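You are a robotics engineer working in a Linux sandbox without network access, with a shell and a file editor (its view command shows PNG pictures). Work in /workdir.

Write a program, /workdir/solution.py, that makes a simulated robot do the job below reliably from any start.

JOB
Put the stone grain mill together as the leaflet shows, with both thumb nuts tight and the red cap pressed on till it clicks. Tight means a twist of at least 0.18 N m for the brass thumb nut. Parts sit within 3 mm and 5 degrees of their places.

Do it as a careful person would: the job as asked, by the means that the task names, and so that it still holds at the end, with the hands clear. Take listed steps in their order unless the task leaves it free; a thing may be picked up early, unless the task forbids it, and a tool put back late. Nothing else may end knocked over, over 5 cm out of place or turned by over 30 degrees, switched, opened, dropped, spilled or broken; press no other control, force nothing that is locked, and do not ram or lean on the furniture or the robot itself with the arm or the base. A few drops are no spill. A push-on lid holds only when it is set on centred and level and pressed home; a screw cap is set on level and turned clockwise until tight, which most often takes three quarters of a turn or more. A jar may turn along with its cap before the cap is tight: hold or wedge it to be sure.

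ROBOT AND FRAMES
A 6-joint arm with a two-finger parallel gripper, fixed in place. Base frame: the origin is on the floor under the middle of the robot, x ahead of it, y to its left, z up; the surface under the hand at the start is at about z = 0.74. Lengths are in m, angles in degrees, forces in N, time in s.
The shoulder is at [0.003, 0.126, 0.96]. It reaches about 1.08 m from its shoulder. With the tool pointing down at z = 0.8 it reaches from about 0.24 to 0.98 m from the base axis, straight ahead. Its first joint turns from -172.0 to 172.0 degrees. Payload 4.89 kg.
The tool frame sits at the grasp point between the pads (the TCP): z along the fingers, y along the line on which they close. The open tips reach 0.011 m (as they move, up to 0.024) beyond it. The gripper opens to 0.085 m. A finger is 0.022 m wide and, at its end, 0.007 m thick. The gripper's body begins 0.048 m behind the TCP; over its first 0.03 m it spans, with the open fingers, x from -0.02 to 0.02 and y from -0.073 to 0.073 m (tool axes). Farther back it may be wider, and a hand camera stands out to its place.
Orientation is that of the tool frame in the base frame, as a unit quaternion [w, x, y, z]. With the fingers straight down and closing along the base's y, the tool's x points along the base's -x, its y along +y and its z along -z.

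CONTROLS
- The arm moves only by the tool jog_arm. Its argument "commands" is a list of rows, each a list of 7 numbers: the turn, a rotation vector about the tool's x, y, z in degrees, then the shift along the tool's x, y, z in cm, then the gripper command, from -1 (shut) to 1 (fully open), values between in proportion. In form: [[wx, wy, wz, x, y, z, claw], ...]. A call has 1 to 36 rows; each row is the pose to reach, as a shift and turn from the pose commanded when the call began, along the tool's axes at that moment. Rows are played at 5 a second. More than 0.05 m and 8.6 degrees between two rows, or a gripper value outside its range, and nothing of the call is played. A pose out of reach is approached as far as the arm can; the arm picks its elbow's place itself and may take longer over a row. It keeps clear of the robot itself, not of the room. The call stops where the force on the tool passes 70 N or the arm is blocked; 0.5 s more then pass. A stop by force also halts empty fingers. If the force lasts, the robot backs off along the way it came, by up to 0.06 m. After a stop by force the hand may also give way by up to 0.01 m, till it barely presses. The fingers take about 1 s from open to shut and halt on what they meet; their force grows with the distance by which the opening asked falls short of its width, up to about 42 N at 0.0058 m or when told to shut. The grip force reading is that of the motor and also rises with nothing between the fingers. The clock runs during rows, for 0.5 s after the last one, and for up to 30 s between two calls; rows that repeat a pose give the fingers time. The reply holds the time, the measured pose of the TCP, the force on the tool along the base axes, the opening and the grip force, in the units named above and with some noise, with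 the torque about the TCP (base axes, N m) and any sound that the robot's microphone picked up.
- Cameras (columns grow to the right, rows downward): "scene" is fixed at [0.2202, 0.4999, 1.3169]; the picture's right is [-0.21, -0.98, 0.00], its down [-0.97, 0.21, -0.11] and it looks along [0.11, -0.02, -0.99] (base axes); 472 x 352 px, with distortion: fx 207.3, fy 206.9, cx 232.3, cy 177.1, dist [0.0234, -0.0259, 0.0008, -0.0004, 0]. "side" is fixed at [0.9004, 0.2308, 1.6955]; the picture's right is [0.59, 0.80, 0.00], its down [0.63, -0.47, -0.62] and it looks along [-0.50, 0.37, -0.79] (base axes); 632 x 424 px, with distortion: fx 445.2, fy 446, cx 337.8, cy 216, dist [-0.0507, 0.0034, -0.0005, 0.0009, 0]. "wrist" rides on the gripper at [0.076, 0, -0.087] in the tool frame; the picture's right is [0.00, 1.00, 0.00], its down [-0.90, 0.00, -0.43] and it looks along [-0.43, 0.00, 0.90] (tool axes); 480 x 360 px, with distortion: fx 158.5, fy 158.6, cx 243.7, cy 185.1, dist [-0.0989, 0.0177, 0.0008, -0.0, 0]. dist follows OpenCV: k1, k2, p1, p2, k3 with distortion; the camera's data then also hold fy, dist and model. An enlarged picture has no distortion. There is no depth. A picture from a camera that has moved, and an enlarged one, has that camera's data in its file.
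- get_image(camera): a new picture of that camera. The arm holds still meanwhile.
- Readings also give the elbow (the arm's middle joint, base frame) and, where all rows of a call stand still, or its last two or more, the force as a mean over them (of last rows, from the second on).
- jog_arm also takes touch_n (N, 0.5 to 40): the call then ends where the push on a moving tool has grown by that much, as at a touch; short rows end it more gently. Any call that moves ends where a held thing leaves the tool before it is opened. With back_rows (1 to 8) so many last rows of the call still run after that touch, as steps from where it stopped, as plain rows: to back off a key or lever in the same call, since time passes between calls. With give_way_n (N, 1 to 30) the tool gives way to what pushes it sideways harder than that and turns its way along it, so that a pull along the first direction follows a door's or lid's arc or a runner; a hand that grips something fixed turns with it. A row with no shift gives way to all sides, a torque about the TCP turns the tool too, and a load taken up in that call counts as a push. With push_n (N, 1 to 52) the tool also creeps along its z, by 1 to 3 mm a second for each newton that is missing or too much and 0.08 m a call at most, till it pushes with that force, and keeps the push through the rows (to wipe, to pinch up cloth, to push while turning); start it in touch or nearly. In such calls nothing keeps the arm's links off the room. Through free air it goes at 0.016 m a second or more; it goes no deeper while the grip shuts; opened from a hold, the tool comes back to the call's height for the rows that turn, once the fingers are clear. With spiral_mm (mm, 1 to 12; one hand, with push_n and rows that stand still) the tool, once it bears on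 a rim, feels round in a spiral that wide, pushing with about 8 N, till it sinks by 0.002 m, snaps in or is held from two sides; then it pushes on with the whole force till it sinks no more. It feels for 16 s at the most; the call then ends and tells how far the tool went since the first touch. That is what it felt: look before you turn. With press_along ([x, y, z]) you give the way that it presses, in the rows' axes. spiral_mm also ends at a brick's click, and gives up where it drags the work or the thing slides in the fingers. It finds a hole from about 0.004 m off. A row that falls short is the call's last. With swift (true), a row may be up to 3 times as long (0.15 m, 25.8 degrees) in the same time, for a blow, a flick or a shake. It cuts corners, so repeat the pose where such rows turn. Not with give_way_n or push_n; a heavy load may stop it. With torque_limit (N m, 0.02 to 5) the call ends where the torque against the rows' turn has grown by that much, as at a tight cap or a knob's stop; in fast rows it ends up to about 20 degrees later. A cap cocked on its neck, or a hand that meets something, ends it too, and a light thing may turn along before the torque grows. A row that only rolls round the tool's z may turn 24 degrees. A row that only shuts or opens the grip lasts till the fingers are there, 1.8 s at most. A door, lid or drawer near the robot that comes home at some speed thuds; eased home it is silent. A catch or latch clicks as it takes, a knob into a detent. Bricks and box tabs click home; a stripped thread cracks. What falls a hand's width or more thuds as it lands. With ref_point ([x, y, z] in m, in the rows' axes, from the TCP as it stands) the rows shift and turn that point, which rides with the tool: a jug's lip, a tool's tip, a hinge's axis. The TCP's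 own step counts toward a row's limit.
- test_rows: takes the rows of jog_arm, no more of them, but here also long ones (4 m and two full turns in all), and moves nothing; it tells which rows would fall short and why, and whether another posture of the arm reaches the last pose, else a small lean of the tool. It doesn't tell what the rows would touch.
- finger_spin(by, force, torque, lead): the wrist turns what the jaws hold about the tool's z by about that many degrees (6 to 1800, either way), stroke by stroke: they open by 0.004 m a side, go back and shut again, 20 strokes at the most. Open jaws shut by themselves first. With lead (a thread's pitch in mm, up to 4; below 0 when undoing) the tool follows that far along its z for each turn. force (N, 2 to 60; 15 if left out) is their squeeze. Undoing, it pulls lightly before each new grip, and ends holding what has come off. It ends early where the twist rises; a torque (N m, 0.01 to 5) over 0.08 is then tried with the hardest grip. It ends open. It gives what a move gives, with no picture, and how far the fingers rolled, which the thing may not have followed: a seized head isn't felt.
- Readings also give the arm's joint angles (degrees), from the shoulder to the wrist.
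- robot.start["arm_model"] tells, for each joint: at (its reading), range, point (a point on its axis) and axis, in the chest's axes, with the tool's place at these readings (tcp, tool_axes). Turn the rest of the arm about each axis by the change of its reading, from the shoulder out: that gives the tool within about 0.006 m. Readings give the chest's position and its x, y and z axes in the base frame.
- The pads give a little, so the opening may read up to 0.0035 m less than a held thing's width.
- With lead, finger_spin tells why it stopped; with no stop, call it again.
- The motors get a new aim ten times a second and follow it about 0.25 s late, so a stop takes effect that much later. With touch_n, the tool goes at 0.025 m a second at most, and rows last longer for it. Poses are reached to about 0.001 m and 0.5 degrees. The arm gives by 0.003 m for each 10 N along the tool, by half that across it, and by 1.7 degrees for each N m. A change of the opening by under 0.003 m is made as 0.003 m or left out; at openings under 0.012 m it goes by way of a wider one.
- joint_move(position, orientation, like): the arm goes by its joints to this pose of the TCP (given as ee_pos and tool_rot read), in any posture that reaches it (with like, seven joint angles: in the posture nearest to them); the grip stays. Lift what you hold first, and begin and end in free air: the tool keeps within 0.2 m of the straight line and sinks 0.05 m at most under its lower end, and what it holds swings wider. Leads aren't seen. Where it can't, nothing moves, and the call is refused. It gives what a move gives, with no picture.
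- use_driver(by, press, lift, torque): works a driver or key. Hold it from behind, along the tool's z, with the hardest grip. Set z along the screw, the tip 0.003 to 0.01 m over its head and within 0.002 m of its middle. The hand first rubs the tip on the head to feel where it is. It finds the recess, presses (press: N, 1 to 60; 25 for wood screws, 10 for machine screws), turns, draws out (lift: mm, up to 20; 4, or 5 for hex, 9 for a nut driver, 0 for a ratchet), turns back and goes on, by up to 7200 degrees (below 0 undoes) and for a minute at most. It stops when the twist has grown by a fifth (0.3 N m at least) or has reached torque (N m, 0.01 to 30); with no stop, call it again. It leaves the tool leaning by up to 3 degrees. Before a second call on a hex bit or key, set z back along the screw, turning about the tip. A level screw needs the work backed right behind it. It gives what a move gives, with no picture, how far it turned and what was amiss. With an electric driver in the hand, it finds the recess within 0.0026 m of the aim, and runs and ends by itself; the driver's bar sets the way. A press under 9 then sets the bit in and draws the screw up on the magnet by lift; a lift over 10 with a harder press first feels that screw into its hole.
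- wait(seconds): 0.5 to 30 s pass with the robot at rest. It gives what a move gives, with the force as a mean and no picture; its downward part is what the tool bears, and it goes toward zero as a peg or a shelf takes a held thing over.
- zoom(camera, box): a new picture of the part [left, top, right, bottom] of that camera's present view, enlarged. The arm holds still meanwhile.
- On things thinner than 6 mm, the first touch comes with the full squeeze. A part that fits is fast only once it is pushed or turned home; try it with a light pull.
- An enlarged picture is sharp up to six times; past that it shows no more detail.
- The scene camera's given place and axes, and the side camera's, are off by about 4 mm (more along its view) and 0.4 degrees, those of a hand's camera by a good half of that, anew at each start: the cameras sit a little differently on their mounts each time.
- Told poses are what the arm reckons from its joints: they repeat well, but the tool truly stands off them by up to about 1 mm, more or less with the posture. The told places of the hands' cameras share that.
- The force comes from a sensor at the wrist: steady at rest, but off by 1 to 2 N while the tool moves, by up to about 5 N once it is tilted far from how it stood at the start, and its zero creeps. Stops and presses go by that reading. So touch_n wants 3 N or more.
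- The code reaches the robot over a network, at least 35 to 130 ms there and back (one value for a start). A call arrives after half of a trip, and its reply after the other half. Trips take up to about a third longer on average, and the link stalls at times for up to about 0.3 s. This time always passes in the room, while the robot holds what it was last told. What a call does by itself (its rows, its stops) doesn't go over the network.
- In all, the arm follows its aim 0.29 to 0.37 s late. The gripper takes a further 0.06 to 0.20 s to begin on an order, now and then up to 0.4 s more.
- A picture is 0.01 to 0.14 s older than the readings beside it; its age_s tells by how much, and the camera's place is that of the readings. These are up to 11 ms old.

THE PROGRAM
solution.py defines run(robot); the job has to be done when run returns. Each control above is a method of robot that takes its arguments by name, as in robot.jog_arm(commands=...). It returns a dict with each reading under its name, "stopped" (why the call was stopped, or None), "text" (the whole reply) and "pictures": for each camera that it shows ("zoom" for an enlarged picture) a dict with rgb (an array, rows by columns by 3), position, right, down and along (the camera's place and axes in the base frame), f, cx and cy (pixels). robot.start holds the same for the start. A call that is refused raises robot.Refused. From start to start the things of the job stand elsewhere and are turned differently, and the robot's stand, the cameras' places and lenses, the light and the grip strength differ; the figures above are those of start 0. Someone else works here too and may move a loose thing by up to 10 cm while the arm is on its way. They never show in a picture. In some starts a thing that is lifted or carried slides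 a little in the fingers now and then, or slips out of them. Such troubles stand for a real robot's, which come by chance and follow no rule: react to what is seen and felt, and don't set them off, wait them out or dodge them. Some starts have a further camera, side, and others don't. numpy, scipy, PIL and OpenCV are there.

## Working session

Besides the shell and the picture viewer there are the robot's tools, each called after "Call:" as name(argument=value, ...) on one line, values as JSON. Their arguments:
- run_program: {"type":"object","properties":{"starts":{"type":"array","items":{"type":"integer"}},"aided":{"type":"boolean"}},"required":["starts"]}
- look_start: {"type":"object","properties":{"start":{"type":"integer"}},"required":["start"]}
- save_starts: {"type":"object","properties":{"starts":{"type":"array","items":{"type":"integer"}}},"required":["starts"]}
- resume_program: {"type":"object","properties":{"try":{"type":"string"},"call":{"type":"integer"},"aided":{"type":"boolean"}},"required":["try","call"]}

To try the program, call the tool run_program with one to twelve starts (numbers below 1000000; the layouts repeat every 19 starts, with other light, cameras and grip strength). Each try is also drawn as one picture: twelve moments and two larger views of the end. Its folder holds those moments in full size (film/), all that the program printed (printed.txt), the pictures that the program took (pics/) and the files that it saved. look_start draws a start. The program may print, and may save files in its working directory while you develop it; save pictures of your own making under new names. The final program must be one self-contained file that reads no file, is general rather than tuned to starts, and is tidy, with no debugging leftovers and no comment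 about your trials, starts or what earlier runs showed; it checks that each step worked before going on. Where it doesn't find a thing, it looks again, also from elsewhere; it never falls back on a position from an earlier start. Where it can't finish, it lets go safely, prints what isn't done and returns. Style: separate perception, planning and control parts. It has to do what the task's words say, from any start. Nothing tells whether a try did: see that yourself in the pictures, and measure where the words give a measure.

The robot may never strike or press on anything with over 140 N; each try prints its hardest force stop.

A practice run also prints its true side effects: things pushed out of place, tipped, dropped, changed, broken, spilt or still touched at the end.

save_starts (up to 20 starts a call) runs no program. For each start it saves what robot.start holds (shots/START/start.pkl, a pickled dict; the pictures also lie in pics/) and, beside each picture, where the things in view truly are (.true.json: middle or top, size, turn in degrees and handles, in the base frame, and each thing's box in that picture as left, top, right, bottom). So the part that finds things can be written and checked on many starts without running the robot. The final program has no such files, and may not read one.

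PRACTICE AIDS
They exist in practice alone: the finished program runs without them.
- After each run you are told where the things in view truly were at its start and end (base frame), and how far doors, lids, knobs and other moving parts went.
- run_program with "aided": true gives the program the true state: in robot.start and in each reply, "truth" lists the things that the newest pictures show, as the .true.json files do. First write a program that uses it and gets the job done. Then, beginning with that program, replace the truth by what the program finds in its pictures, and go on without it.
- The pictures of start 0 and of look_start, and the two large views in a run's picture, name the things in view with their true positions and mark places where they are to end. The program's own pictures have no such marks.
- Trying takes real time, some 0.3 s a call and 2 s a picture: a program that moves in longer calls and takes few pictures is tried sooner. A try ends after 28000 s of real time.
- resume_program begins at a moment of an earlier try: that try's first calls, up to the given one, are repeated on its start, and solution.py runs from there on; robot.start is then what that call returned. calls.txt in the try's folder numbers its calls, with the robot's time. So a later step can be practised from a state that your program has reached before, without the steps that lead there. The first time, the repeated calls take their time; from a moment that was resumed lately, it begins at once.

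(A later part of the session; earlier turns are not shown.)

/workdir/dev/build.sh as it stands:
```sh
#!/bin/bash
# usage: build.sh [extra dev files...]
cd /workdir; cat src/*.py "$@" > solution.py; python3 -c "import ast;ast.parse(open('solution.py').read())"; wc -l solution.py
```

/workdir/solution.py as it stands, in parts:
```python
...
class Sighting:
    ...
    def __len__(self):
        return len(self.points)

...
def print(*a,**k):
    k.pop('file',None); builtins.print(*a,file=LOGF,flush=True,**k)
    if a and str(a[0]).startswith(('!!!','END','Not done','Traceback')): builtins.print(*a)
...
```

```bash
cd /workdir; cat src/d_search.py; awk 'length>120' src/*.py; grep -n "print\|truth\|open(" src/*.py
```

```text
# ======================================================================================
# Perception: searching pictures for shapes that rest on level ground
# ======================================================================================

# Middle and spread of brightness, redness and yellowness, as in View.tints.
PAINTS = {
    "beech": ((-0.2, 0.12, 0.15), (0.25, 0.055, 0.08)),
    "black": ((-0.88, -0.06, -0.17), (0.25, 0.06, 0.08)),
    "board": ((0.0, 0.0, 0.0), (0.25, 0.05, 0.06)),
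    "brass": ((-0.4, 0.12, 0.49), (0.35, 0.09, 0.13)),
    "bronze": ((-0.5, 0.2, 0.31), (0.35, 0.07, 0.11)),
    "copper": ((-0.85, 0.46, 0.1), (0.3, 0.16, 0.1)),
    "mirror": ((-0.3, 0.05, 0.0), (0.4, 0.1, 0.13)),
    "paper": ((0.05, -0.09, -0.17), (0.25, 0.05, 0.04)),
    "red": ((-0.55, 0.69, -0.08), (0.25, 0.16, 0.07)),
    "steel": ((0.0, -0.1, -0.19), (0.35, 0.06, 0.07)),
    "stone": ((-0.03, -0.09, -0.17), (0.25, 0.04, 0.045)),
    "walnut": ((-0.75, 0.19, 0.02), (0.2, 0.07, 0.08)),
    "white": ((0.28, -0.11, -0.17), (0.14, 0.04, 0.04)),
}


def paint_likeness(tints, paint):
    middle, spread = np.array(PAINTS[paint], np.float32)
    return 1 / (1 + (np.sum(((tints - middle) / spread) ** 2, axis=-1) / 6) ** 2)


def paint_support(model, pose, views, others=()):
    """From 0 to 1: how well the views show the model's paints where the pose puts them."""
    likeness = [np.zeros(1)]
    for paint, points in model.dabs:
        points = carry(pose, points)
        for view in views:
            shown = points[view.shows(points, [(model.body, pose), *others])]
            if len(shown):
                likeness.append(paint_likeness(view.tints(view.pixels(shown)), paint))
    return np.concatenate(likeness).mean()


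@lru_cache(maxsize=None)
def outline_from_above(model, rest):
    """Points and directions of the edges that show from above when a model lies in one of its rests."""
    pose = model.rests[rest]
    points, tangents = model.edges_from(carry(inv(pose), 10 * UP))
    eyes = carry(inv(pose), np.array([[1, 0, 3], [0, 1, 3], [-1, 0, 3], [0, -1, 3]]))
    tangents = tangents @ pose[:3, :3].T
    shown = (np.sum([model.body.hides(points, eye) for eye in eyes], axis=0) <= 1) & (np.abs(tangents[:, 2]) < 0.9)
    some = np.flatnonzero(shown)[::shown.sum() // 100 + 1]
    return carry(pose, points[some]), np.arctan2(tangents[some, 1], tangents[some, 0])


@lru_cache(maxsize=None)
def paints_from_above(model, rest):
    """(paint, point) pairs on the faces that show from above when a model lies in one of its rests."""
    pose, dabs = model.rests[rest], []
    up = pose[2, :3]
    for solid in model.body.solids:
        if solid.paint in PAINTS:
            points = solid.skin(max(1.5 * MM, model.body.radius / 30))
            points = points[~model.body.hides(points, 10 * up) & (solid.distance(points + MM * up) > 0.5 * MM)]
            for aside in np.vstack([pose[:2, :3], -pose[:2, :3]]) * 1.2 * MM:
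                points = points[solid.crosses(points + aside + 0.01 * up, points + aside - 0.01 * up, 0)]
            some = np.random.default_rng(0).permutation(carry(pose, points))[:20]
            dabs += [(solid.paint, point) for point in some]
    return dabs


class Evidence:
    """Maps, over one view, of edges that run in given level directions and of paints."""

    DIRECTIONS = 8

    def __init__(self, view, blur):
        self.view, self.maps, self.blur = view, {}, blur
        rows, columns = view.rgb.shape[:2]
        self.pixels = grid(np.arange(columns), np.arange(rows)).reshape(rows, columns, 2).astype(np.float32)
        coarse = self.pixels[3::6, 3::6]
        rays = np.dstack([coarse, np.ones(coarse.shape[:2])]).reshape(-1, 3) @ inv(view.lens).T
        clear = view.shows(carry(view.pose, 0.25 * rays)).reshape(coarse.shape[:2]).astype(np.float32)
        self.maps["seen"] = cv2.resize(cv2.erode(clear, np.ones((3, 3))), (columns, rows))
        self.tints = view.tints()

    def __getitem__(self, key):
        if key not in self.maps:
            likeness = paint_likeness(self.tints, key) if key in PAINTS else self._edges(key)
            self.maps[key] = likeness.astype(np.float32) * self.maps["seen"]
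        return self.maps[key]

    def _edges(self, direction):
        angle = direction * np.pi / self.DIRECTIONS
        vanishing = self.view.lens @ self.view.pose[:3, :3].T @ [np.cos(angle), np.sin(angle), 0]
        along = unit(vanishing[:2] - self.pixels * vanishing[2])
        likeness = edge_likeness(self.view.slopes, along[..., ::-1] * [-1, 1])
        return cv2.dilate(likeness.astype(np.float32), np.ones((self.blur, self.blur)))


class Mosaic:
    """The evidence of several views, laid over each other on level grids above a patch of ground."""

    def __init__(self, views, low, high, ground, cell=2 * MM):
        self.low, self.ground, self.cell, self.layers = np.array(low), ground, cell, {}
        self.size = np.ceil((np.array(high) - low) / cell).astype(int)
        blurs = [cell * view.lens[0, 0] / (view.eye[2] - ground) for view in views]
        self.evidence = [Evidence(view, 2 * max(1, round(blur / 2)) + 1) for view, blur in zip(views, blurs)]

    def _total(self, key, level):
        corner = shift(*self.low, self.ground + 2 * self.cell * level)
        total = np.zeros(self.size[::-1], np.float32)
        for evidence in self.evidence:
            onto = evidence.view.lens @ (inv(evidence.view.pose) @ corner)[:3, [0, 1, 3]] * [self.cell, self.cell, 1]
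            total += cv2.warpPerspective(evidence[key], onto, tuple(self.size), flags=cv2.WARP_INVERSE_MAP | 1)
        return total

    def _layer(self, key, height):
        level = round(height / (2 * self.cell))
        if ("seen", level) not in self.layers:
            self.layers["seen", level] = self._total("seen", level) + 0.3
        if (key, level) not in self.layers:
            self.layers[key, level] = (self._total(key, level) + 0.05) / self.layers["seen", level]
        return self.layers[key, level]

    def _mean(self, keys, points):
        """For each cell, the mean evidence at the points as they lie around it."""
        total = np.zeros(self.size[::-1], np.float32)
        for key, point in zip(keys, points):
            x, y = np.clip(np.round(point[:2] / self.cell).astype(int), 1 - self.size, self.size - 1)
            total[max(-y, 0):self.size[1] - max(y, 0), max(-x, 0):self.size[0] - max(x, 0)] += \
                self._layer(key, point[2])[max(y, 0):self.size[1] + min(y, 0), max(x, 0):self.size[0] + min(x, 0)]
        return total / len(points) if len(points) else total + 1

    def likely_poses(self, model, rest, count, yaws=None, lift=0.0):
        """The poses in which a model in one of its rests, `lift` above the ground, agrees best with the evidence."""
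        points, angles = outline_from_above(model, rest)
        dabs = paints_from_above(model, rest)
        middle = points.mean(axis=0) * [1, 1, 0]
        period = model.period if np.allclose(np.abs(model.rests[rest][2, 2]), 1) else 360
        gap = min(1.8 * self.cell / norm((points - middle)[:, :2], axis=1).max() / DEGREE, 10)
        peaks = []
        for yaw in spaced(*(yaws or (0, period)), gap):
            pose = turn("z", yaw) @ shift(*lift * UP - middle)
            directions = np.round((angles / np.pi + yaw / 180) * Evidence.DIRECTIONS).astype(int) % Evidence.DIRECTIONS
            scores = self._mean(directions, carry(pose, points))
            scores *= self._mean([paint for paint, _ in dabs], [carry(pose, point) for _, point in dabs]) + 0.1
            for _ in range(count):
                _, score, _, cell = cv2.minMaxLoc(scores)
                cv2.circle(scores, cell, 5, 0, -1)
                peaks.append((score, shift(*self.low + self.cell * np.array(cell), self.ground) @ pose))
        poses = []
        for _, pose in sorted(peaks, key=lambda peak: -peak[0]):
            placed = carry(pose, points)
            twins = [other @ turn("z", angle) for other in poses for angle in range(0, 360, period or 360)]
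            if all(norm(placed - carry(twin, points), axis=1).mean() > 6 * self.cell for twin in twins):
                poses.append(pose)
                if len(poses) == count:
                    break
        return [pose @ model.rests[rest] for pose in poses]


src/j_job.py:216:            print(f"Not done: {', '.join(step.model.name for step in steps)}; {setback}.")
src/j_job.py:220:            print(f"Not done: drawing the hand back; {setback}.")
```

```bash
cd /workdir; rm -rf dev/src_041; cp -r src dev/src_041; dev/build.sh; python3 - <<'E'
import ast,re,collections
s=open('/workdir/solution.py').read();t=ast.parse(s)
uses=collections.Counter()
for n in ast.walk(t):
    if isinstance(n,ast.Name) and isinstance(n.ctx,ast.Load): uses[n.id]+=1
    if isinstance(n,ast.Attribute) and isinstance(n.ctx,ast.Load): uses[n.attr]+=1
defs=set()
for n in ast.walk(t):
    if isinstance(n,(ast.FunctionDef,ast.ClassDef)): defs.add(n.name)
    if isinstance(n,ast.Name) and isinstance(n.ctx,ast.Store): defs.add(n.id)
    if isinstance(n,ast.Attribute) and isinstance(n.ctx,ast.Store): defs.add(n.attr)
    if isinstance(n,ast.arg): defs.add(n.arg)
    if isinstance(n,ast.alias): defs.add(n.asname or n.name)
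print([d for d in defs if not uses[d] and not d.startswith('__')])
print(max(map(len,s.splitlines())), re.findall(r'\n{4,}',s).__len__())
E
md5sum solution.py
```

```text
2421 solution.py
['run', '_']
120 0
6ce49730733044315c9e7d7a005d29e7  solution.py
```

Call:
run_program(starts=[1007,1008,1009,1010,1011,1012,1013,1014,1015,1016,1017,1018], aided=false)

```text
start 1007: the program ran to its end; ended at 2157 s after 837 calls; force stops 0; side effects: none; picture: runs/042_start1007/film.png
truly, at the start (base frame, m): beech mill stand middle [0.369, 0.494, 0.851], turned 177.0 degrees; bronze bush middle [0.223, 0.62, 0.765], turned -113.0 degrees; flat-sided bed stone middle [-0.025, 0.505, 0.762], turned 0.0 degrees; steel spindle middle [-0.008, 0.62, 0.84], turned 0.0 degrees; white spacer ring middle [0.017, 0.368, 0.756], turned 167.0 degrees; round runner stone middle [0.09, 0.505, 0.768], turned 0.0 degrees; beech casing middle [0.52, 0.595, 0.781], turned 0.0 degrees; copper hopper middle [0.691, 0.593, 0.778], turned -80.0 degrees; dark bridge bar middle [0.547, 0.341, 0.758], turned 179.0 degrees; black crank middle [0.094, 0.62, 0.789], turned 0.0 degrees; flour catcher middle [0.216, 0.361, 0.77], turned 179.0 degrees; black sleeve middle [0.308, 0.382, 0.777], turned 83.0 degrees; black sleeve middle [0.388, 0.593, 0.777], turned 47.0 degrees; brass thumb nut middle [0.351, 0.353, 0.759], turned 159.0 degrees; brass thumb nut middle [0.604, 0.499, 0.759], turned 165.0 degrees; red spindle cap middle [0.511, 0.4, 0.759], turned -58.0 degrees
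truly, at the end (base frame, m): beech mill stand middle [0.369, 0.494, 0.851], turned 177.0 degrees; bronze bush middle [0.369, 0.493, 0.813], turned 127.0 degrees; flat-sided bed stone middle [0.37, 0.494, 0.824], turned -3.0 degrees; steel spindle middle [0.37, 0.493, 0.89], turned -3.0 degrees; white spacer ring middle [0.37, 0.494, 0.83], turned 17.0 degrees; round runner stone middle [0.369, 0.493, 0.851], turned -3.0 degrees; beech casing middle [0.368, 0.493, 0.843], turned 1.0 degrees; copper hopper middle [0.368, 0.492, 0.892], turned -47.0 degrees; dark bridge bar middle [0.37, 0.493, 0.93], turned 177.0 degrees; black crank middle [0.324, 0.496, 0.969], turned 177.0 degrees; flour catcher middle [0.371, 0.528, 0.778], turned 177.0 degrees; black sleeve middle [0.437, 0.49, 0.899], turned 128.0 degrees; black sleeve middle [0.302, 0.497, 0.899], turned 76.0 degrees; brass thumb nut middle [0.301, 0.497, 0.943], turned 136.0 degrees; brass thumb nut middle [0.437, 0.49, 0.943], turned 136.0 degrees; red spindle cap middle [0.37, 0.494, 0.973], turned -58.0 degrees

start 1008: the program ran to its end; ended at 1957 s after 862 calls; force stops 0; side effects: none; picture: runs/042_start1008/film.png
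truly, at the start (base frame, m): beech mill stand middle [0.472, 0.671, 0.851], turned -88.0 degrees; bronze bush middle [0.311, 0.726, 0.765], turned -136.0 degrees; flat-sided bed stone middle [0.075, 0.605, 0.762], turned 0.0 degrees; steel spindle middle [0.092, 0.72, 0.84], turned 0.0 degrees; white spacer ring middle [0.136, 0.503, 0.756], turned 111.0 degrees; round runner stone middle [0.19, 0.605, 0.768], turned 0.0 degrees; beech casing middle [0.62, 0.695, 0.781], turned 0.0 degrees; copper hopper middle [0.756, 0.677, 0.778], turned 71.0 degrees; dark bridge bar middle [0.69, 0.585, 0.758], turned 0.0 degrees; black crank middle [0.194, 0.72, 0.789], turned 0.0 degrees; flour catcher middle [0.288, 0.516, 0.77], turned 0.0 degrees; black sleeve middle [0.745, 0.488, 0.777], turned -156.0 degrees; black sleeve middle [0.597, 0.486, 0.777], turned 104.0 degrees; brass thumb nut middle [0.4, 0.465, 0.759], turned 158.0 degrees; brass thumb nut middle [0.777, 0.532, 0.759], turned -49.0 degrees; red spindle cap middle [0.292, 0.639, 0.759], turned -11.0 degrees
truly, at the end (base frame, m): beech mill stand middle [0.473, 0.671, 0.851], turned -88.0 degrees; bronze bush middle [0.473, 0.671, 0.813], turned -139.0 degrees; flat-sided bed stone middle [0.473, 0.671, 0.824], turned -88.0 degrees; steel spindle middle [0.474, 0.671, 0.89], turned 3.0 degrees; white spacer ring middle [0.473, 0.671, 0.83], turned 115.0 degrees; round runner stone middle [0.473, 0.671, 0.851], turned 94.0 degrees; beech casing middle [0.473, 0.67, 0.843], turned 16.0 degrees; copper hopper middle [0.474, 0.67, 0.892], turned 64.0 degrees; dark bridge bar middle [0.474, 0.671, 0.93], turned -88.0 degrees; black crank middle [0.477, 0.625, 0.969], turned -87.0 degrees; flour catcher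 middle [0.439, 0.67, 0.778], turned -88.0 degrees; black sleeve middle [0.476, 0.603, 0.899], turned -161.0 degrees; black sleeve middle [0.471, 0.74, 0.899], turned 112.0 degrees; brass thumb nut middle [0.475, 0.603, 0.943], turned 136.0 degrees; brass thumb nut middle [0.471, 0.739, 0.943], turned -84.0 degrees; red spindle cap middle [0.474, 0.671, 0.973], turned -12.0 degrees

start 1009: the program ran to its end; ended at 1686 s after 700 calls; force stops 0; side effects: none; picture: runs/042_start1009/film.png
truly, at the start (base frame, m): beech mill stand middle [0.33, 0.57, 0.851], turned 0.0 degrees; bronze bush middle [0.212, 0.545, 0.765], turned -46.0 degrees; flat-sided bed stone middle [0.007, 0.371, 0.762], turned 74.0 degrees; steel spindle middle [-0.008, 0.62, 0.84], turned 0.0 degrees; white spacer ring middle [0.078, 0.37, 0.756], turned -27.0 degrees; round runner stone middle [0.09, 0.505, 0.768], turned 0.0 degrees; beech casing middle [0.532, 0.622, 0.781], turned 107.0 degrees; copper hopper middle [0.711, 0.57, 0.778], turned 43.0 degrees; dark bridge bar middle [0.679, 0.451, 0.758], turned -170.0 degrees; black crank middle [0.12, 0.618, 0.787], turned -74.0 degrees; flour catcher middle [0.32, 0.413, 0.77], turned -58.0 degrees; black sleeve middle [0.21, 0.608, 0.777], turned 65.0 degrees; black sleeve middle [0.417, 0.346, 0.777], turned 15.0 degrees; brass thumb nut middle [0.538, 0.461, 0.759], turned -115.0 degrees; brass thumb nut middle [0.543, 0.36, 0.759], turned 133.0 degrees; red spindle cap middle [0.212, 0.371, 0.759], turned 131.0 degrees
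truly, at the end (base frame, m): beech mill stand middle [0.33, 0.57, 0.851], turned 0.0 degrees; flat-sided bed stone middle [0.33, 0.569, 0.824], turned 0.0 degrees; steel spindle middle [0.331, 0.57, 0.89], turned -1.0 degrees; white spacer ring middle [0.33, 0.569, 0.83], turned 167.0 degrees; round runner stone middle [0.33, 0.569, 0.851], turned -1.0 degrees; beech casing middle [0.331, 0.57, 0.843], turned 112.0 degrees; copper hopper middle [0.331, 0.57, 0.892], turned 38.0 degrees; dark bridge bar middle [0.331, 0.57, 0.93], turned -180.0 degrees; black crank middle [0.377, 0.569, 0.969], turned -1.0 degrees; flour catcher middle [0.331, 0.536, 0.778], turned 0.0 degrees; black sleeve middle [0.263, 0.569, 0.899], turned 72.0 degrees; black sleeve middle [0.398, 0.569, 0.899], turned 18.0 degrees; brass thumb nut middle [0.398, 0.57, 0.943], turned -138.0 degrees; brass thumb nut middle [0.262, 0.57, 0.943], turned 101.0 degrees; red spindle cap middle [0.331, 0.57, 0.973], turned 126.0 degrees; grain mill board middle [0.33, 0.5, 0.746], turned 0.0 degrees

start 1010: the program ran to its end; ended at 1531 s after 672 calls; force stops 0; side effects: none; picture: runs/042_start1010/film.png
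truly, at the start (base frame, m): beech mill stand middle [0.311, 0.711, 0.851], turned -10.0 degrees; bronze bush middle [0.445, 0.63, 0.765], turned -144.0 degrees; flat-sided bed stone middle [-0.025, 0.655, 0.762], turned 0.0 degrees; steel spindle middle [-0.008, 0.77, 0.84], turned 0.0 degrees; white spacer ring middle [-0.029, 0.551, 0.756], turned -55.0 degrees; round runner stone middle [0.09, 0.655, 0.768], turned 0.0 degrees; beech casing middle [0.495, 0.768, 0.781], turned -9.0 degrees; copper hopper middle [0.665, 0.745, 0.778], turned 0.0 degrees; dark bridge bar middle [0.59, 0.635, 0.758], turned 0.0 degrees; black crank middle [0.094, 0.77, 0.789], turned 0.0 degrees; flour catcher middle [0.308, 0.522, 0.77], turned -21.0 degrees; black sleeve middle [0.399, 0.58, 0.777], turned -177.0 degrees; black sleeve middle [0.485, 0.675, 0.777], turned -89.0 degrees; brass thumb nut middle [0.611, 0.581, 0.759], turned 21.0 degrees; brass thumb nut middle [0.514, 0.589, 0.759], turned -146.0 degrees; red spindle cap middle [0.421, 0.498, 0.759], turned -34.0 degrees
truly, at the end (base frame, m): beech mill stand middle [0.311, 0.711, 0.851], turned -10.0 degrees; bronze bush middle [0.311, 0.711, 0.813], turned -144.0 degrees; flat-sided bed stone middle [0.311, 0.711, 0.824], turned -10.0 degrees; steel spindle middle [0.311, 0.711, 0.89], turned -11.0 degrees; white spacer ring middle [0.312, 0.711, 0.83], turned -15.0 degrees; round runner stone middle [0.312, 0.712, 0.851], turned 169.0 degrees; beech casing middle [0.311, 0.71, 0.843], turned -8.0 degrees; copper hopper middle [0.31, 0.709, 0.892], turned 2.0 degrees; dark bridge bar middle [0.311, 0.711, 0.93], turned -10.0 degrees; black crank middle [0.357, 0.703, 0.969], turned -11.0 degrees; flour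 catcher middle [0.306, 0.677, 0.778], turned -10.0 degrees; black sleeve middle [0.378, 0.699, 0.899], turned 178.0 degrees; black sleeve middle [0.244, 0.723, 0.899], turned -108.0 degrees; brass thumb nut middle [0.378, 0.699, 0.943], turned 2.0 degrees; brass thumb nut middle [0.244, 0.723, 0.943], turned -178.0 degrees; red spindle cap middle [0.312, 0.711, 0.973], turned -35.0 degrees

start 1011: the program ran to its end; ended at 1651 s after 716 calls; force stops 0; side effects: none; picture: runs/042_start1011/film.png
truly, at the start (base frame, m): beech mill stand middle [0.482, 0.404, 0.851], turned -97.0 degrees; bronze bush middle [0.345, 0.61, 0.765], turned 86.0 degrees; flat-sided bed stone middle [0.125, 0.505, 0.762], turned 0.0 degrees; steel spindle middle [0.142, 0.62, 0.84], turned 0.0 degrees; white spacer ring middle [0.096, 0.386, 0.756], turned 110.0 degrees; round runner stone middle [0.24, 0.505, 0.768], turned 0.0 degrees; beech casing middle [0.683, 0.616, 0.781], turned -122.0 degrees; copper hopper middle [0.85, 0.622, 0.778], turned -92.0 degrees; dark bridge bar middle [0.74, 0.485, 0.758], turned 0.0 degrees; black crank middle [0.471, 0.564, 0.764], turned 45.0 degrees; flour catcher middle [0.302, 0.352, 0.77], turned 79.0 degrees; black sleeve middle [0.622, 0.499, 0.777], turned -71.0 degrees; black sleeve middle [0.584, 0.523, 0.777], turned -8.0 degrees; brass thumb nut middle [0.829, 0.357, 0.759], turned -81.0 degrees; brass thumb nut middle [0.607, 0.434, 0.759], turned -90.0 degrees; red spindle cap middle [0.759, 0.337, 0.759], turned 27.0 degrees
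truly, at the end (base frame, m): beech mill stand middle [0.482, 0.404, 0.851], turned -97.0 degrees; bronze bush middle [0.482, 0.404, 0.813], turned 87.0 degrees; flat-sided bed stone middle [0.482, 0.404, 0.824], turned -97.0 degrees; steel spindle middle [0.481, 0.404, 0.89], turned -7.0 degrees; white spacer ring middle [0.482, 0.404, 0.83], turned 152.0 degrees; round runner stone middle [0.481, 0.404, 0.851], turned -97.0 degrees; beech casing middle [0.483, 0.404, 0.843], turned -115.0 degrees; copper hopper middle [0.484, 0.404, 0.892], turned -88.0 degrees; dark bridge bar middle [0.481, 0.404, 0.93], turned 83.0 degrees; black crank middle [0.476, 0.358, 0.969], turned -97.0 degrees; flour catcher middle [0.448, 0.408, 0.778], turned -97.0 degrees; black sleeve middle [0.474, 0.337, 0.899], turned -91.0 degrees; black sleeve middle [0.49, 0.472, 0.899], turned -7.0 degrees; brass thumb nut middle [0.473, 0.336, 0.943], turned -109.0 degrees; brass thumb nut middle [0.49, 0.471, 0.943], turned -125.0 degrees; red spindle cap middle [0.481, 0.404, 0.973], turned 29.0 degrees

start 1012: the program ran to its end; ended at 1738 s after 714 calls; force stops 0; side effects: none; picture: runs/042_start1012/film.png
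truly, at the start (base frame, m): beech mill stand middle [0.43, 0.57, 0.851], turned 0.0 degrees; bronze bush middle [0.547, 0.481, 0.765], turned -27.0 degrees; flat-sided bed stone middle [0.075, 0.505, 0.762], turned 0.0 degrees; steel spindle middle [0.092, 0.62, 0.84], turned 0.0 degrees; white spacer ring middle [0.135, 0.394, 0.756], turned 157.0 degrees; round runner stone middle [0.19, 0.505, 0.768], turned 0.0 degrees; beech casing middle [0.61, 0.585, 0.781], turned -125.0 degrees; copper hopper middle [0.791, 0.606, 0.778], turned 165.0 degrees; dark bridge bar middle [0.69, 0.485, 0.758], turned 0.0 degrees; black crank middle [0.269, 0.432, 0.764], turned -97.0 degrees; flour catcher middle [0.394, 0.406, 0.77], turned 132.0 degrees; black sleeve middle [0.79, 0.439, 0.777], turned -13.0 degrees; black sleeve middle [0.808, 0.384, 0.777], turned 95.0 degrees; brass thumb nut middle [0.744, 0.439, 0.759], turned 13.0 degrees; brass thumb nut middle [0.656, 0.442, 0.759], turned 98.0 degrees; red spindle cap middle [0.642, 0.341, 0.759], turned -167.0 degrees
truly, at the end (base frame, m): beech mill stand middle [0.43, 0.57, 0.851], turned 0.0 degrees; bronze bush middle [0.43, 0.57, 0.813], turned -33.0 degrees; flat-sided bed stone middle [0.431, 0.569, 0.824], turned -1.0 degrees; steel spindle middle [0.431, 0.57, 0.89], turned 0.0 degrees; white spacer ring middle [0.431, 0.569, 0.83], turned -30.0 degrees; round runner stone middle [0.43, 0.57, 0.851], turned 1.0 degrees; beech casing middle [0.43, 0.569, 0.843], turned -121.0 degrees; copper hopper middle [0.431, 0.568, 0.892], turned 160.0 degrees; dark bridge bar middle [0.43, 0.57, 0.93], turned 0.0 degrees; black crank middle [0.477, 0.57, 0.969], turned 0.0 degrees; flour catcher middle [0.43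, 0.536, 0.778], turned 0.0 degrees; black sleeve middle [0.363, 0.569, 0.899], turned -9.0 degrees; black sleeve middle [0.498, 0.57, 0.899], turned 89.0 degrees; brass thumb nut middle [0.498, 0.57, 0.943], turned -13.0 degrees; brass thumb nut middle [0.362, 0.57, 0.943], turned 69.0 degrees; red spindle cap middle [0.431, 0.57, 0.973], turned -171.0 degrees

start 1013: the program ran to its end; ended at 1816 s after 783 calls; force stops 0; side effects: none; picture: runs/042_start1013/film.png
truly, at the start (base frame, m): beech mill stand middle [0.553, 0.512, 0.851], turned 65.0 degrees; bronze bush middle [0.467, 0.285, 0.765], turned 15.0 degrees; flat-sided bed stone middle [0.175, 0.455, 0.762], turned 0.0 degrees; steel spindle middle [0.192, 0.57, 0.84], turned 0.0 degrees; white spacer ring middle [0.159, 0.334, 0.756], turned 46.0 degrees; round runner stone middle [0.29, 0.455, 0.768], turned 0.0 degrees; beech casing middle [0.72, 0.545, 0.781], turned 0.0 degrees; copper hopper middle [0.905, 0.539, 0.778], turned -22.0 degrees; dark bridge bar middle [0.911, 0.431, 0.758], turned -177.0 degrees; black crank middle [0.329, 0.573, 0.787], turned 95.0 degrees; flour catcher middle [0.581, 0.324, 0.77], turned 41.0 degrees; black sleeve middle [0.833, 0.334, 0.777], turned 51.0 degrees; black sleeve middle [0.882, 0.29, 0.777], turned -54.0 degrees; brass thumb nut middle [0.79, 0.318, 0.759], turned 79.0 degrees; brass thumb nut middle [0.802, 0.56, 0.759], turned -85.0 degrees; red spindle cap middle [0.386, 0.434, 0.759], turned 36.0 degrees
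truly, at the end (base frame, m): beech mill stand middle [0.553, 0.512, 0.851], turned 65.0 degrees; bronze bush middle [0.553, 0.512, 0.813], turned 11.0 degrees; flat-sided bed stone middle [0.553, 0.511, 0.824], turned -114.0 degrees; steel spindle middle [0.553, 0.512, 0.89], turned -24.0 degrees; white spacer ring middle [0.552, 0.511, 0.83], turned 80.0 degrees; round runner stone middle [0.553, 0.512, 0.851], turned -114.0 degrees; beech casing middle [0.553, 0.512, 0.843], turned -7.0 degrees; copper hopper middle [0.553, 0.512, 0.892], turned -17.0 degrees; dark bridge bar middle [0.553, 0.512, 0.93], turned -115.0 degrees; black crank middle [0.572, 0.554, 0.969], turned 66.0 degrees; flour catcher middle [0.584, 0.497, 0.778], turned 65.0 degrees; black sleeve middle [0.524, 0.449, 0.899], turned 51.0 degrees; black sleeve middle [0.582, 0.574, 0.899], turned -51.0 degrees; brass thumb nut middle [0.582, 0.573, 0.943], turned 60.0 degrees; brass thumb nut middle [0.525, 0.45, 0.943], turned -118.0 degrees; red spindle cap middle [0.554, 0.512, 0.973], turned 31.0 degrees

start 1014: the program ran to its end; ended at 1639 s after 656 calls; force stops 0; side effects: none; picture: runs/042_start1014/film.png
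truly, at the start (base frame, m): beech mill stand middle [0.282, 0.584, 0.851], turned -172.0 degrees; bronze bush middle [0.266, 0.353, 0.765], turned 30.0 degrees; flat-sided bed stone middle [0.058, 0.327, 0.762], turned -163.0 degrees; steel spindle middle [-0.008, 0.57, 0.84], turned 0.0 degrees; white spacer ring middle [-0.025, 0.351, 0.756], turned 173.0 degrees; round runner stone middle [0.09, 0.455, 0.768], turned 0.0 degrees; beech casing middle [0.488, 0.55, 0.781], turned -179.0 degrees; copper hopper middle [0.614, 0.57, 0.778], turned -178.0 degrees; dark bridge bar middle [0.642, 0.368, 0.758], turned 80.0 degrees; black crank middle [0.094, 0.57, 0.789], turned 0.0 degrees; flour catcher middle [0.185, 0.345, 0.77], turned 0.0 degrees; black sleeve middle [0.573, 0.304, 0.777], turned 178.0 degrees; black sleeve middle [0.312, 0.401, 0.777], turned -127.0 degrees; brass thumb nut middle [0.361, 0.317, 0.759], turned -92.0 degrees; brass thumb nut middle [0.712, 0.427, 0.759], turned -35.0 degrees; red spindle cap middle [0.456, 0.464, 0.759], turned 82.0 degrees
truly, at the end (base frame, m): beech mill stand middle [0.282, 0.584, 0.851], turned -172.0 degrees; bronze bush middle [0.282, 0.584, 0.813], turned 27.0 degrees; flat-sided bed stone middle [0.283, 0.584, 0.824], turned -172.0 degrees; steel spindle middle [0.282, 0.584, 0.89], turned 8.0 degrees; white spacer ring middle [0.283, 0.583, 0.83], turned 10.0 degrees; round runner stone middle [0.283, 0.583, 0.851], turned 8.0 degrees; beech casing middle [0.283, 0.585, 0.843], turned -175.0 degrees; copper hopper middle [0.283, 0.585, 0.892], turned 170.0 degrees; dark bridge bar middle [0.282, 0.583, 0.93], turned 8.0 degrees; black crank middle [0.236, 0.578, 0.969], turned -172.0 degrees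; flour catcher middle [0.277, 0.617, 0.778], turned -172.0 degrees; black sleeve middle [0.35, 0.594, 0.899], turned 176.0 degrees; black sleeve middle [0.215, 0.574, 0.899], turned -132.0 degrees; brass thumb nut middle [0.35, 0.594, 0.943], turned -118.0 degrees; brass thumb nut middle [0.215, 0.574, 0.943], turned -61.0 degrees; red spindle cap middle [0.282, 0.583, 0.973], turned 82.0 degrees

start 1015: the program ran to its end; ended at 1682 s after 704 calls; force stops 0; side effects: none; picture: runs/042_start1015/film.png
truly, at the start (base frame, m): beech mill stand middle [0.361, 0.621, 0.851], turned 86.0 degrees; bronze bush middle [0.393, 0.42, 0.765], turned 4.0 degrees; flat-sided bed stone middle [-0.025, 0.555, 0.762], turned 0.0 degrees; steel spindle middle [-0.008, 0.67, 0.84], turned 0.0 degrees; white spacer ring middle [0.003, 0.45, 0.756], turned -13.0 degrees; round runner stone middle [0.09, 0.555, 0.768], turned 0.0 degrees; beech casing middle [0.52, 0.645, 0.781], turned 0.0 degrees; copper hopper middle [0.692, 0.662, 0.778], turned 142.0 degrees; dark bridge bar middle [0.59, 0.535, 0.758], turned 0.0 degrees; black crank middle [0.186, 0.634, 0.764], turned 102.0 degrees; flour catcher middle [0.276, 0.397, 0.77], turned -72.0 degrees; black sleeve middle [0.614, 0.386, 0.777], turned -161.0 degrees; black sleeve middle [0.706, 0.507, 0.777], turned -134.0 degrees; brass thumb nut middle [0.289, 0.494, 0.759], turned -156.0 degrees; brass thumb nut middle [0.487, 0.452, 0.759], turned -60.0 degrees; red spindle cap middle [0.43, 0.475, 0.759], turned -67.0 degrees
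truly, at the end (base frame, m): beech mill stand middle [0.361, 0.621, 0.851], turned 86.0 degrees; bronze bush middle [0.361, 0.622, 0.813], turned -15.0 degrees; flat-sided bed stone middle [0.361, 0.621, 0.824], turned -94.0 degrees; steel spindle middle [0.361, 0.621, 0.89], turned -2.0 degrees; white spacer ring middle [0.361, 0.622, 0.83], turned 1.0 degrees; round runner stone middle [0.361, 0.621, 0.851], turned -93.0 degrees; beech casing middle [0.361, 0.621, 0.843], turned 9.0 degrees; copper hopper middle [0.362, 0.621, 0.892], turned 141.0 degrees; dark bridge bar middle [0.362, 0.621, 0.93], turned -94.0 degrees; black crank middle [0.363, 0.667, 0.969], turned 88.0 degrees; flour catcher middle [0.395, 0.618, 0.778], turned 86.0 degrees; black sleeve middle [0.357, 0.553, 0.899], turned -163.0 degrees; black sleeve middle [0.366, 0.689, 0.899], turned -140.0 degrees; brass thumb nut middle [0.366, 0.689, 0.943], turned -175.0 degrees; brass thumb nut middle [0.356, 0.553, 0.943], turned -93.0 degrees; red spindle cap middle [0.361, 0.621, 0.973], turned -64.0 degrees

start 1016: the program ran to its end; ended at 1795 s after 737 calls; force stops 0; side effects: none; picture: runs/042_start1016/film.png
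truly, at the start (base frame, m): beech mill stand middle [0.355, 0.72, 0.851], turned -94.0 degrees; bronze bush middle [0.368, 0.587, 0.765], turned -102.0 degrees; flat-sided bed stone middle [0.025, 0.655, 0.762], turned 0.0 degrees; steel spindle middle [0.042, 0.77, 0.84], turned 0.0 degrees; white spacer ring middle [0.024, 0.552, 0.756], turned 80.0 degrees; round runner stone middle [0.14, 0.655, 0.768], turned 0.0 degrees; beech casing middle [0.57, 0.745, 0.781], turned 0.0 degrees; copper hopper middle [0.759, 0.748, 0.778], turned -115.0 degrees; dark bridge bar middle [0.58, 0.503, 0.758], turned 179.0 degrees; black crank middle [0.144, 0.77, 0.789], turned 0.0 degrees; flour catcher middle [0.235, 0.507, 0.77], turned -121.0 degrees; black sleeve middle [0.475, 0.773, 0.777], turned -44.0 degrees; black sleeve middle [0.424, 0.59, 0.777], turned -68.0 degrees; brass thumb nut middle [0.727, 0.585, 0.759], turned -151.0 degrees; brass thumb nut middle [0.409, 0.505, 0.759], turned -168.0 degrees; red spindle cap middle [0.611, 0.623, 0.759], turned -174.0 degrees
truly, at the end (base frame, m): beech mill stand middle [0.377, 0.694, 0.851], turned -95.0 degrees; bronze bush middle [0.377, 0.694, 0.813], turned -18.0 degrees; flat-sided bed stone middle [0.377, 0.694, 0.824], turned -95.0 degrees; steel spindle middle [0.377, 0.694, 0.89], turned -4.0 degrees; white spacer ring middle [0.376, 0.694, 0.83], turned 128.0 degrees; round runner stone middle [0.377, 0.694, 0.851], turned 86.0 degrees; beech casing middle [0.376, 0.694, 0.843], turned 4.0 degrees; copper hopper middle [0.376, 0.693, 0.892], turned -119.0 degrees; dark bridge bar middle [0.377, 0.694, 0.93], turned -95.0 degrees; black crank middle [0.374, 0.648, 0.969], turned -94.0 degrees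; flour catcher middle [0.343, 0.696, 0.778], turned -95.0 degrees; black sleeve middle [0.371, 0.626, 0.899], turned -161.0 degrees; black sleeve middle [0.382, 0.761, 0.899], turned -72.0 degrees; brass thumb nut middle [0.383, 0.762, 0.943], turned 178.0 degrees; brass thumb nut middle [0.371, 0.626, 0.943], turned 167.0 degrees; red spindle cap middle [0.377, 0.693, 0.973], turned -173.0 degrees

start 1017: the program ran to its end; ended at 1720 s after 720 calls; force stops 0; side effects: none; picture: runs/042_start1017/film.png
truly, at the start (base frame, m): beech mill stand middle [0.503, 0.733, 0.851], turned 11.0 degrees; bronze bush middle [0.337, 0.721, 0.765], turned 174.0 degrees; flat-sided bed stone middle [0.125, 0.655, 0.762], turned 0.0 degrees; steel spindle middle [0.142, 0.77, 0.84], turned 0.0 degrees; white spacer ring middle [0.098, 0.533, 0.756], turned 57.0 degrees; round runner stone middle [0.24, 0.655, 0.768], turned 0.0 degrees; beech casing middle [0.688, 0.748, 0.781], turned 12.0 degrees; copper hopper middle [0.854, 0.695, 0.778], turned -95.0 degrees; dark bridge bar middle [0.705, 0.659, 0.758], turned -178.0 degrees; black crank middle [0.244, 0.77, 0.789], turned 0.0 degrees; flour catcher middle [0.367, 0.501, 0.77], turned 23.0 degrees; black sleeve middle [0.847, 0.489, 0.777], turned -15.0 degrees; black sleeve middle [0.412, 0.609, 0.777], turned 138.0 degrees; brass thumb nut middle [0.586, 0.487, 0.759], turned -78.0 degrees; brass thumb nut middle [0.671, 0.508, 0.759], turned -6.0 degrees; red spindle cap middle [0.523, 0.516, 0.759], turned 84.0 degrees
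truly, at the end (base frame, m): beech mill stand middle [0.48, 0.701, 0.851], turned 4.0 degrees; bronze bush middle [0.479, 0.701, 0.813], turned -168.0 degrees; flat-sided bed stone middle [0.48, 0.701, 0.824], turned 4.0 degrees; steel spindle middle [0.48, 0.701, 0.89], turned 3.0 degrees; white spacer ring middle [0.479, 0.701, 0.83], turned 13.0 degrees; round runner stone middle [0.48, 0.701, 0.851], turned 3.0 degrees; beech casing middle [0.48, 0.7, 0.843], turned 15.0 degrees; copper hopper middle [0.48, 0.701, 0.892], turned -36.0 degrees; dark bridge bar middle [0.48, 0.701, 0.93], turned -177.0 degrees; black crank middle [0.527, 0.704, 0.969], turned 3.0 degrees; flour catcher middle [0.482, 0.667, 0.778], turned 4.0 degrees; black sleeve middle [0.412, 0.696, 0.899], turned 115.0 degrees; black sleeve middle [0.548, 0.705, 0.899], turned 140.0 degrees; brass thumb nut middle [0.548, 0.705, 0.943], turned -98.0 degrees; brass thumb nut middle [0.412, 0.697, 0.943], turned -35.0 degrees; red spindle cap middle [0.481, 0.701, 0.973], turned 84.0 degrees

start 1018: the program ran to its end; ended at 1768 s after 735 calls; force stops 0; side effects: none; picture: runs/042_start1018/film.png
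truly, at the start (base frame, m): beech mill stand middle [0.405, 0.65, 0.851], turned 178.0 degrees; bronze bush middle [0.589, 0.56, 0.765], turned -56.0 degrees; flat-sided bed stone middle [0.096, 0.484, 0.762], turned 170.0 degrees; steel spindle middle [0.142, 0.72, 0.84], turned 0.0 degrees; white spacer ring middle [0.17, 0.493, 0.756], turned 97.0 degrees; round runner stone middle [0.24, 0.605, 0.768], turned 0.0 degrees; beech casing middle [0.603, 0.464, 0.781], turned -102.0 degrees; copper hopper middle [0.844, 0.694, 0.778], turned 129.0 degrees; dark bridge bar middle [0.74, 0.585, 0.758], turned 0.0 degrees; black crank middle [0.425, 0.526, 0.764], turned -167.0 degrees; flour catcher middle [0.338, 0.441, 0.77], turned -89.0 degrees; black sleeve middle [0.851, 0.462, 0.777], turned -98.0 degrees; black sleeve middle [0.473, 0.436, 0.777], turned 165.0 degrees; brass thumb nut middle [0.645, 0.682, 0.759], turned 39.0 degrees; brass thumb nut middle [0.62, 0.607, 0.759], turned 179.0 degrees; red spindle cap middle [0.421, 0.462, 0.759], turned -153.0 degrees
truly, at the end (base frame, m): beech mill stand middle [0.405, 0.65, 0.851], turned 178.0 degrees; bronze bush middle [0.405, 0.65, 0.813], turned -53.0 degrees; flat-sided bed stone middle [0.406, 0.649, 0.824], turned 178.0 degrees; steel spindle middle [0.405, 0.65, 0.89], turned -5.0 degrees; white spacer ring middle [0.405, 0.649, 0.83], turned 53.0 degrees; round runner stone middle [0.406, 0.65, 0.851], turned -6.0 degrees; beech casing middle [0.405, 0.649, 0.843], turned -104.0 degrees; copper hopper middle [0.406, 0.65, 0.892], turned 173.0 degrees; dark bridge bar middle [0.405, 0.65, 0.93], turned -2.0 degrees; black crank middle [0.36, 0.654, 0.97], turned 175.0 degrees; flour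 catcher middle [0.406, 0.683, 0.778], turned 178.0 degrees; black sleeve middle [0.473, 0.647, 0.899], turned -141.0 degrees; black sleeve middle [0.337, 0.652, 0.899], turned 154.0 degrees; brass thumb nut middle [0.473, 0.647, 0.943], turned 0.0 degrees; brass thumb nut middle [0.337, 0.652, 0.943], turned 157.0 degrees; red spindle cap middle [0.405, 0.65, 0.973], turned -148.0 degrees
```

```bash
cd /workdir; for r in runs/042_*; do echo "$r printed:[$(cat $r/printed.txt)] spins:$(grep -c finger_spin $r/calls.txt) left:$(grep -c 'left the tool' $r/calls.txt)"; done; ls runs/042_start1007; grep -n finger_spin runs/042_start1007/calls.txt | cut -c1-250; tail -22 runs/042_start1007/calls.txt | cut -c1-200; cut -d' ' -f2- runs/042_*/calls.txt | grep -io "stopp.*" | cut -c1-80 | sed 's/[0-9]\+/N/g' | sort | uniq -c
```

```text
runs/042_start1007 printed:[] spins:6 left:0
runs/042_start1008 printed:[] spins:6 left:0
runs/042_start1009 printed:[] spins:6 left:0
runs/042_start1010 printed:[] spins:6 left:0
runs/042_start1011 printed:[] spins:6 left:0
runs/042_start1012 printed:[] spins:6 left:0
runs/042_start1013 printed:[] spins:6 left:0
runs/042_start1014 printed:[] spins:6 left:0
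runs/042_start1015 printed:[] spins:6 left:0
runs/042_start1016 printed:[] spins:6 left:0
runs/042_start1017 printed:[] spins:6 left:0
runs/042_start1018 printed:[] spins:6 left:0
calls.txt
film
film.png
pics
printed.txt
solution.py
660:660 1613.1 s finger_spin
673:673 1695.7 s finger_spin
684:684 1747.1 s finger_spin
730:730 1882.3 s finger_spin
740:740 1959.7 s finger_spin
750:750 2009.4 s finger_spin
816 2126.6 s zoom
817 2126.8 s zoom
818 2128.3 s jog_arm
819 2129.7 s jog_arm
820 2131.1 s jog_arm
821 2132.5 s jog_arm
822 2134.5 s jog_arm
823 2134.7 s zoom
824 2136.6 s jog_arm
825 2138.0 s jog_arm
826 2139.8 s jog_arm
827 2142.0 s jog_arm
828 2144.9 s jog_arm
829 2146.3 s jog_arm
830 2148.3 s jog_arm
831 2150.3 s jog_arm
832 2152.7 s jog_arm
833 2152.9 s zoom
834 2154.7 s jog_arm
835 2154.8 s zoom
836 2155.0 s zoom
837 2157.4 s jog_arm
```

View /workdir/runs/042_start1009/film.png

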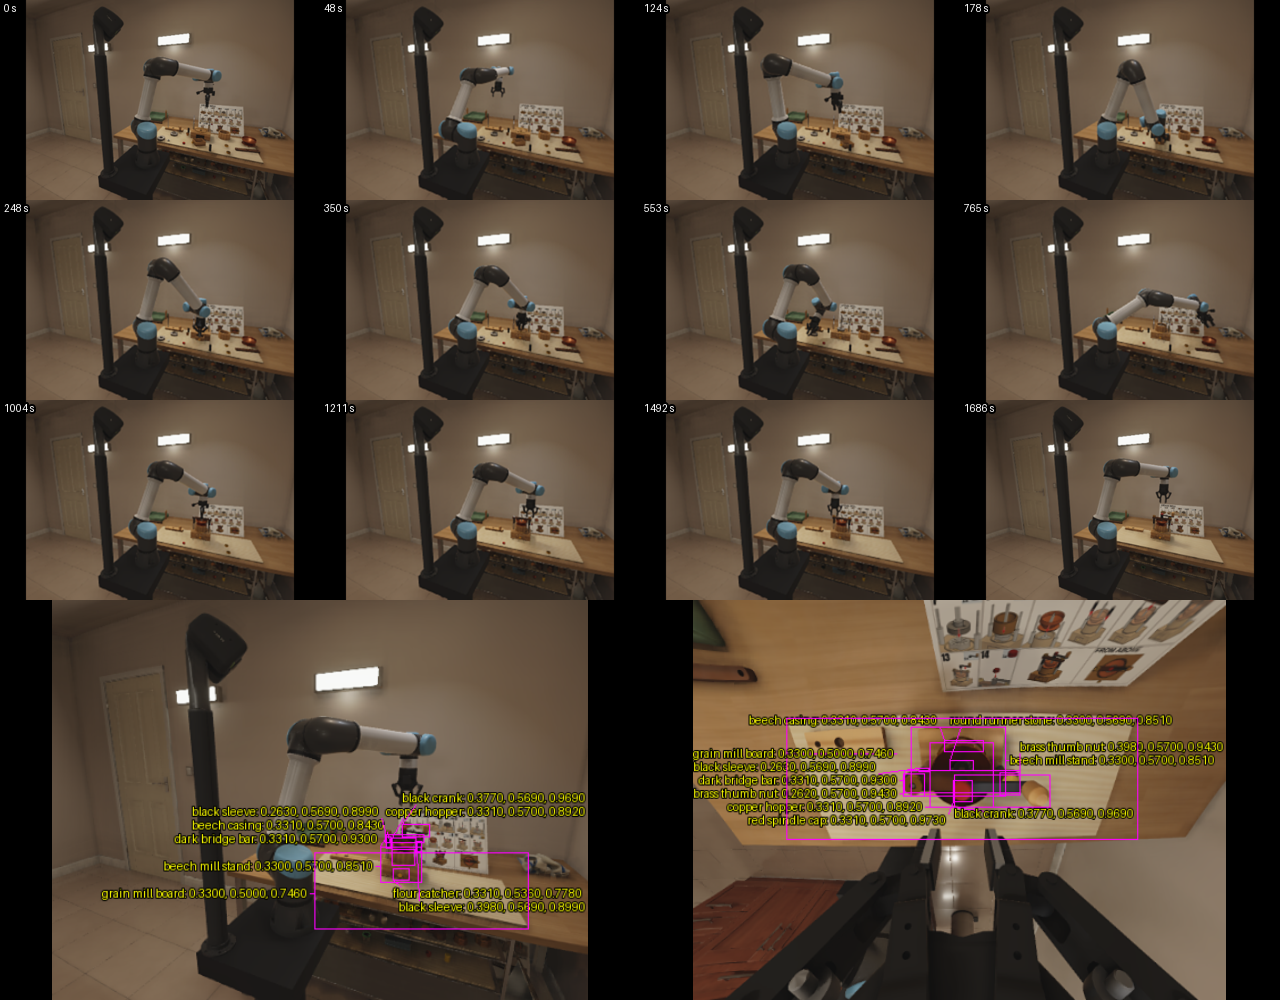

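```bash
cd /workdir; ls runs/042_start1007/pics | head -8; ls runs/042_start1007/pics | wc -l; cat runs/042_start1007/pics/$(ls runs/042_start1007/pics | grep json | sed -n 12p); echo; grep -c zoom runs/042_start1007/calls.txt; cat dev/log.py | head -60
```

```text
000_scene.json
000_scene.png
000_side.json
000_side.png
000_wrist.json
000_wrist.png
004_zoom.json
004_zoom.png
574
{"position": [0.3336, 0.6262, 1.2011], "right": [-1.0, -0.0005, 0.0015], "down": [-0.0001, 0.9599, 0.2805], "along": [-0.0016, 0.2805, -0.9599], "f": 270.4, "cx": 235.1, "cy": 260.6, "age_s": 0.034}
284


# ---------------------------------------------------------------- dev logging
import pickle, time, traceback, re
np.set_printoptions(precision=2, suppress=True, linewidth=200)
import builtins,sys
LOGF=open('log.txt','w')
def print(*a,**k):
    k.pop('file',None); builtins.print(*a,file=LOGF,flush=True,**k)
    if a and str(a[0]).startswith(('!!!','END','Not done','Traceback')): builtins.print(*a)
W=None; TRUTH={}; NPIC=[0]; OV=[]
TN={'beech mill stand':STAND,'bronze bush':BUSH,'flat-sided bed stone':BED,'steel spindle':SPINDLE,'white spacer ring':RING,'round runner stone':RUNNER,'beech casing':CASING,'copper hopper':HOPPER,'dark bridge bar':BRIDGE,'black crank':CRANK,'flour catcher':DRAWER,'black sleeve':SLEEVE,'brass thumb nut':NUT,'red spindle cap':CAP}
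def fmt(P): return f"{P[:3,3]*1e3} yaw {heading(P):.1f} tilt {angle_between(P[:3,2],UP):.1f}"
def stepf(a,b): return step_between(a,b)*[1e3,1e3,1e3,57.3,57.3,57.3]
class Spy:
    def __init__(s,r): s.r=r; s.start=r.start; s.Refused=r.Refused; s.n=0
    def __getattr__(s,k):
        f=getattr(s.r,k)
        def g(**a):
            o=f(**a); s.n+=1
            if k=='zoom': NPIC[0]=s.n; TRUTH['last']=o.get('truth',[])
            extra={x:y for x,y in a.items() if x!='commands'}
            snd=re.findall(r'heard[^\n]*',o['text'])
            if snd or k not in('zoom',) and (k!='jog_arm' or 'push_n' in a or o.get('stopped')):
                st=o.get('stopped'); st='touch' if st and 'as much as was asked' in st else st
                hp=(inv(W.scene.stand.pose)@shift(*o['ee_pos'])@shift(*W.arm.pose[:3,:3]@W.held.local[:3,3]))[:3,3]*1e3 if W.held and k!='zoom' else ''
                print(f"    #{s.n} {k[:6]} {list(extra.values())} {st} at{hp} F={np.array(o.get('mean force',o.get('ft_force')))} T={np.array(o.get('ft_torque'))} w={o.get('grip_width',0)*1e3:.1f} {snd or ''}")
                if k=='finger_spin': print('      tool z',(o['ee_pos'][2]-W.scene.ground)*1e3,[l for l in o['text'].split('\n') if 'roll' in l])
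            if k=='jog_arm' and not o.get('stopped'):
                r=a['commands'][-1]; e=stepf(W.arm.aim@nudge(np.r_[np.array(r[3:6])/100,np.array(r[:3])*DEGREE]),shift(*o['ee_pos'])@nudge(np.r_[0,0,0,Rotation.from_quat(np.roll(o['tool_rot'],-1)).as_rotvec()]))
                if np.abs(e).max()>3 and 'push_n' not in a: print('  SHORT',s.n,len(a['commands']),e,o['text'].replace('\n',' | ')[:900])
            return o
        return g
_examine=examine
QUIET=[0];REV=[0]
def examine(model,pose,views,spreads,*a,**k):
    f=_examine(model,pose,views,spreads,*a,**k)
    if QUIET[0]==1 and REV[0] and (f.shown>.4 and f.score<.6 or model is STAND): print(f"    review {model.name} e{f.edges:.2f} p{f.paint:.2f} s{f.shown:.2f}")
    if not QUIET[0]:
        print(f"    see {model.name} #{NPIC[0]} e{f.edges:.2f} p{f.paint:.2f} s{f.shown:.2f} d{stepf(pose@shift(*model.body.middle),f.pose@shift(*model.body.middle))}") if model not in Scene.LOOKALIKES or a[:1] else 0
        OV.append((NPIC[0],model.name,f.pose,pose,[v.n for v in views]))
    return f
_improve=improve
def improve(find,views,*a,**k):
    QUIET[0]+=1; f=_improve(find,views,*a,**k); QUIET[0]-=1
    if not QUIET[0] and f is not find:
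        m=shift(*f.model.body.middle); print(f"    improved {f.model.name} e{f.edges:.2f} p{f.paint:.2f} s{f.shown:.2f} d{stepf(find.pose@m,f.pose@m)}"); OV.append((NPIC[0],f.model.name,f.pose,find.pose,[v.n for v in views]))
    return f
VIEWS={}
def wrap(cls,name,quiet=False,after=None,say=True):
    f=getattr(cls,name)
    def g(self,*a,**k):
        if say: print(f"{name} {[getattr(getattr(x,'model',None),'name','') for x in a if hasattr(x,'model')]} #{W.arm.robot.n} t={W.arm.reading['t']:.0f}")
        QUIET[0]+=quiet; REV[0]=name=='review'
        try: r=f(self,*a,**k)
        finally: QUIET[0]-=quiet; REV[0]=0
        if after: after(self,r,*a)
        return r
    setattr(cls,name,g)
_rg=Worker.regroup
```

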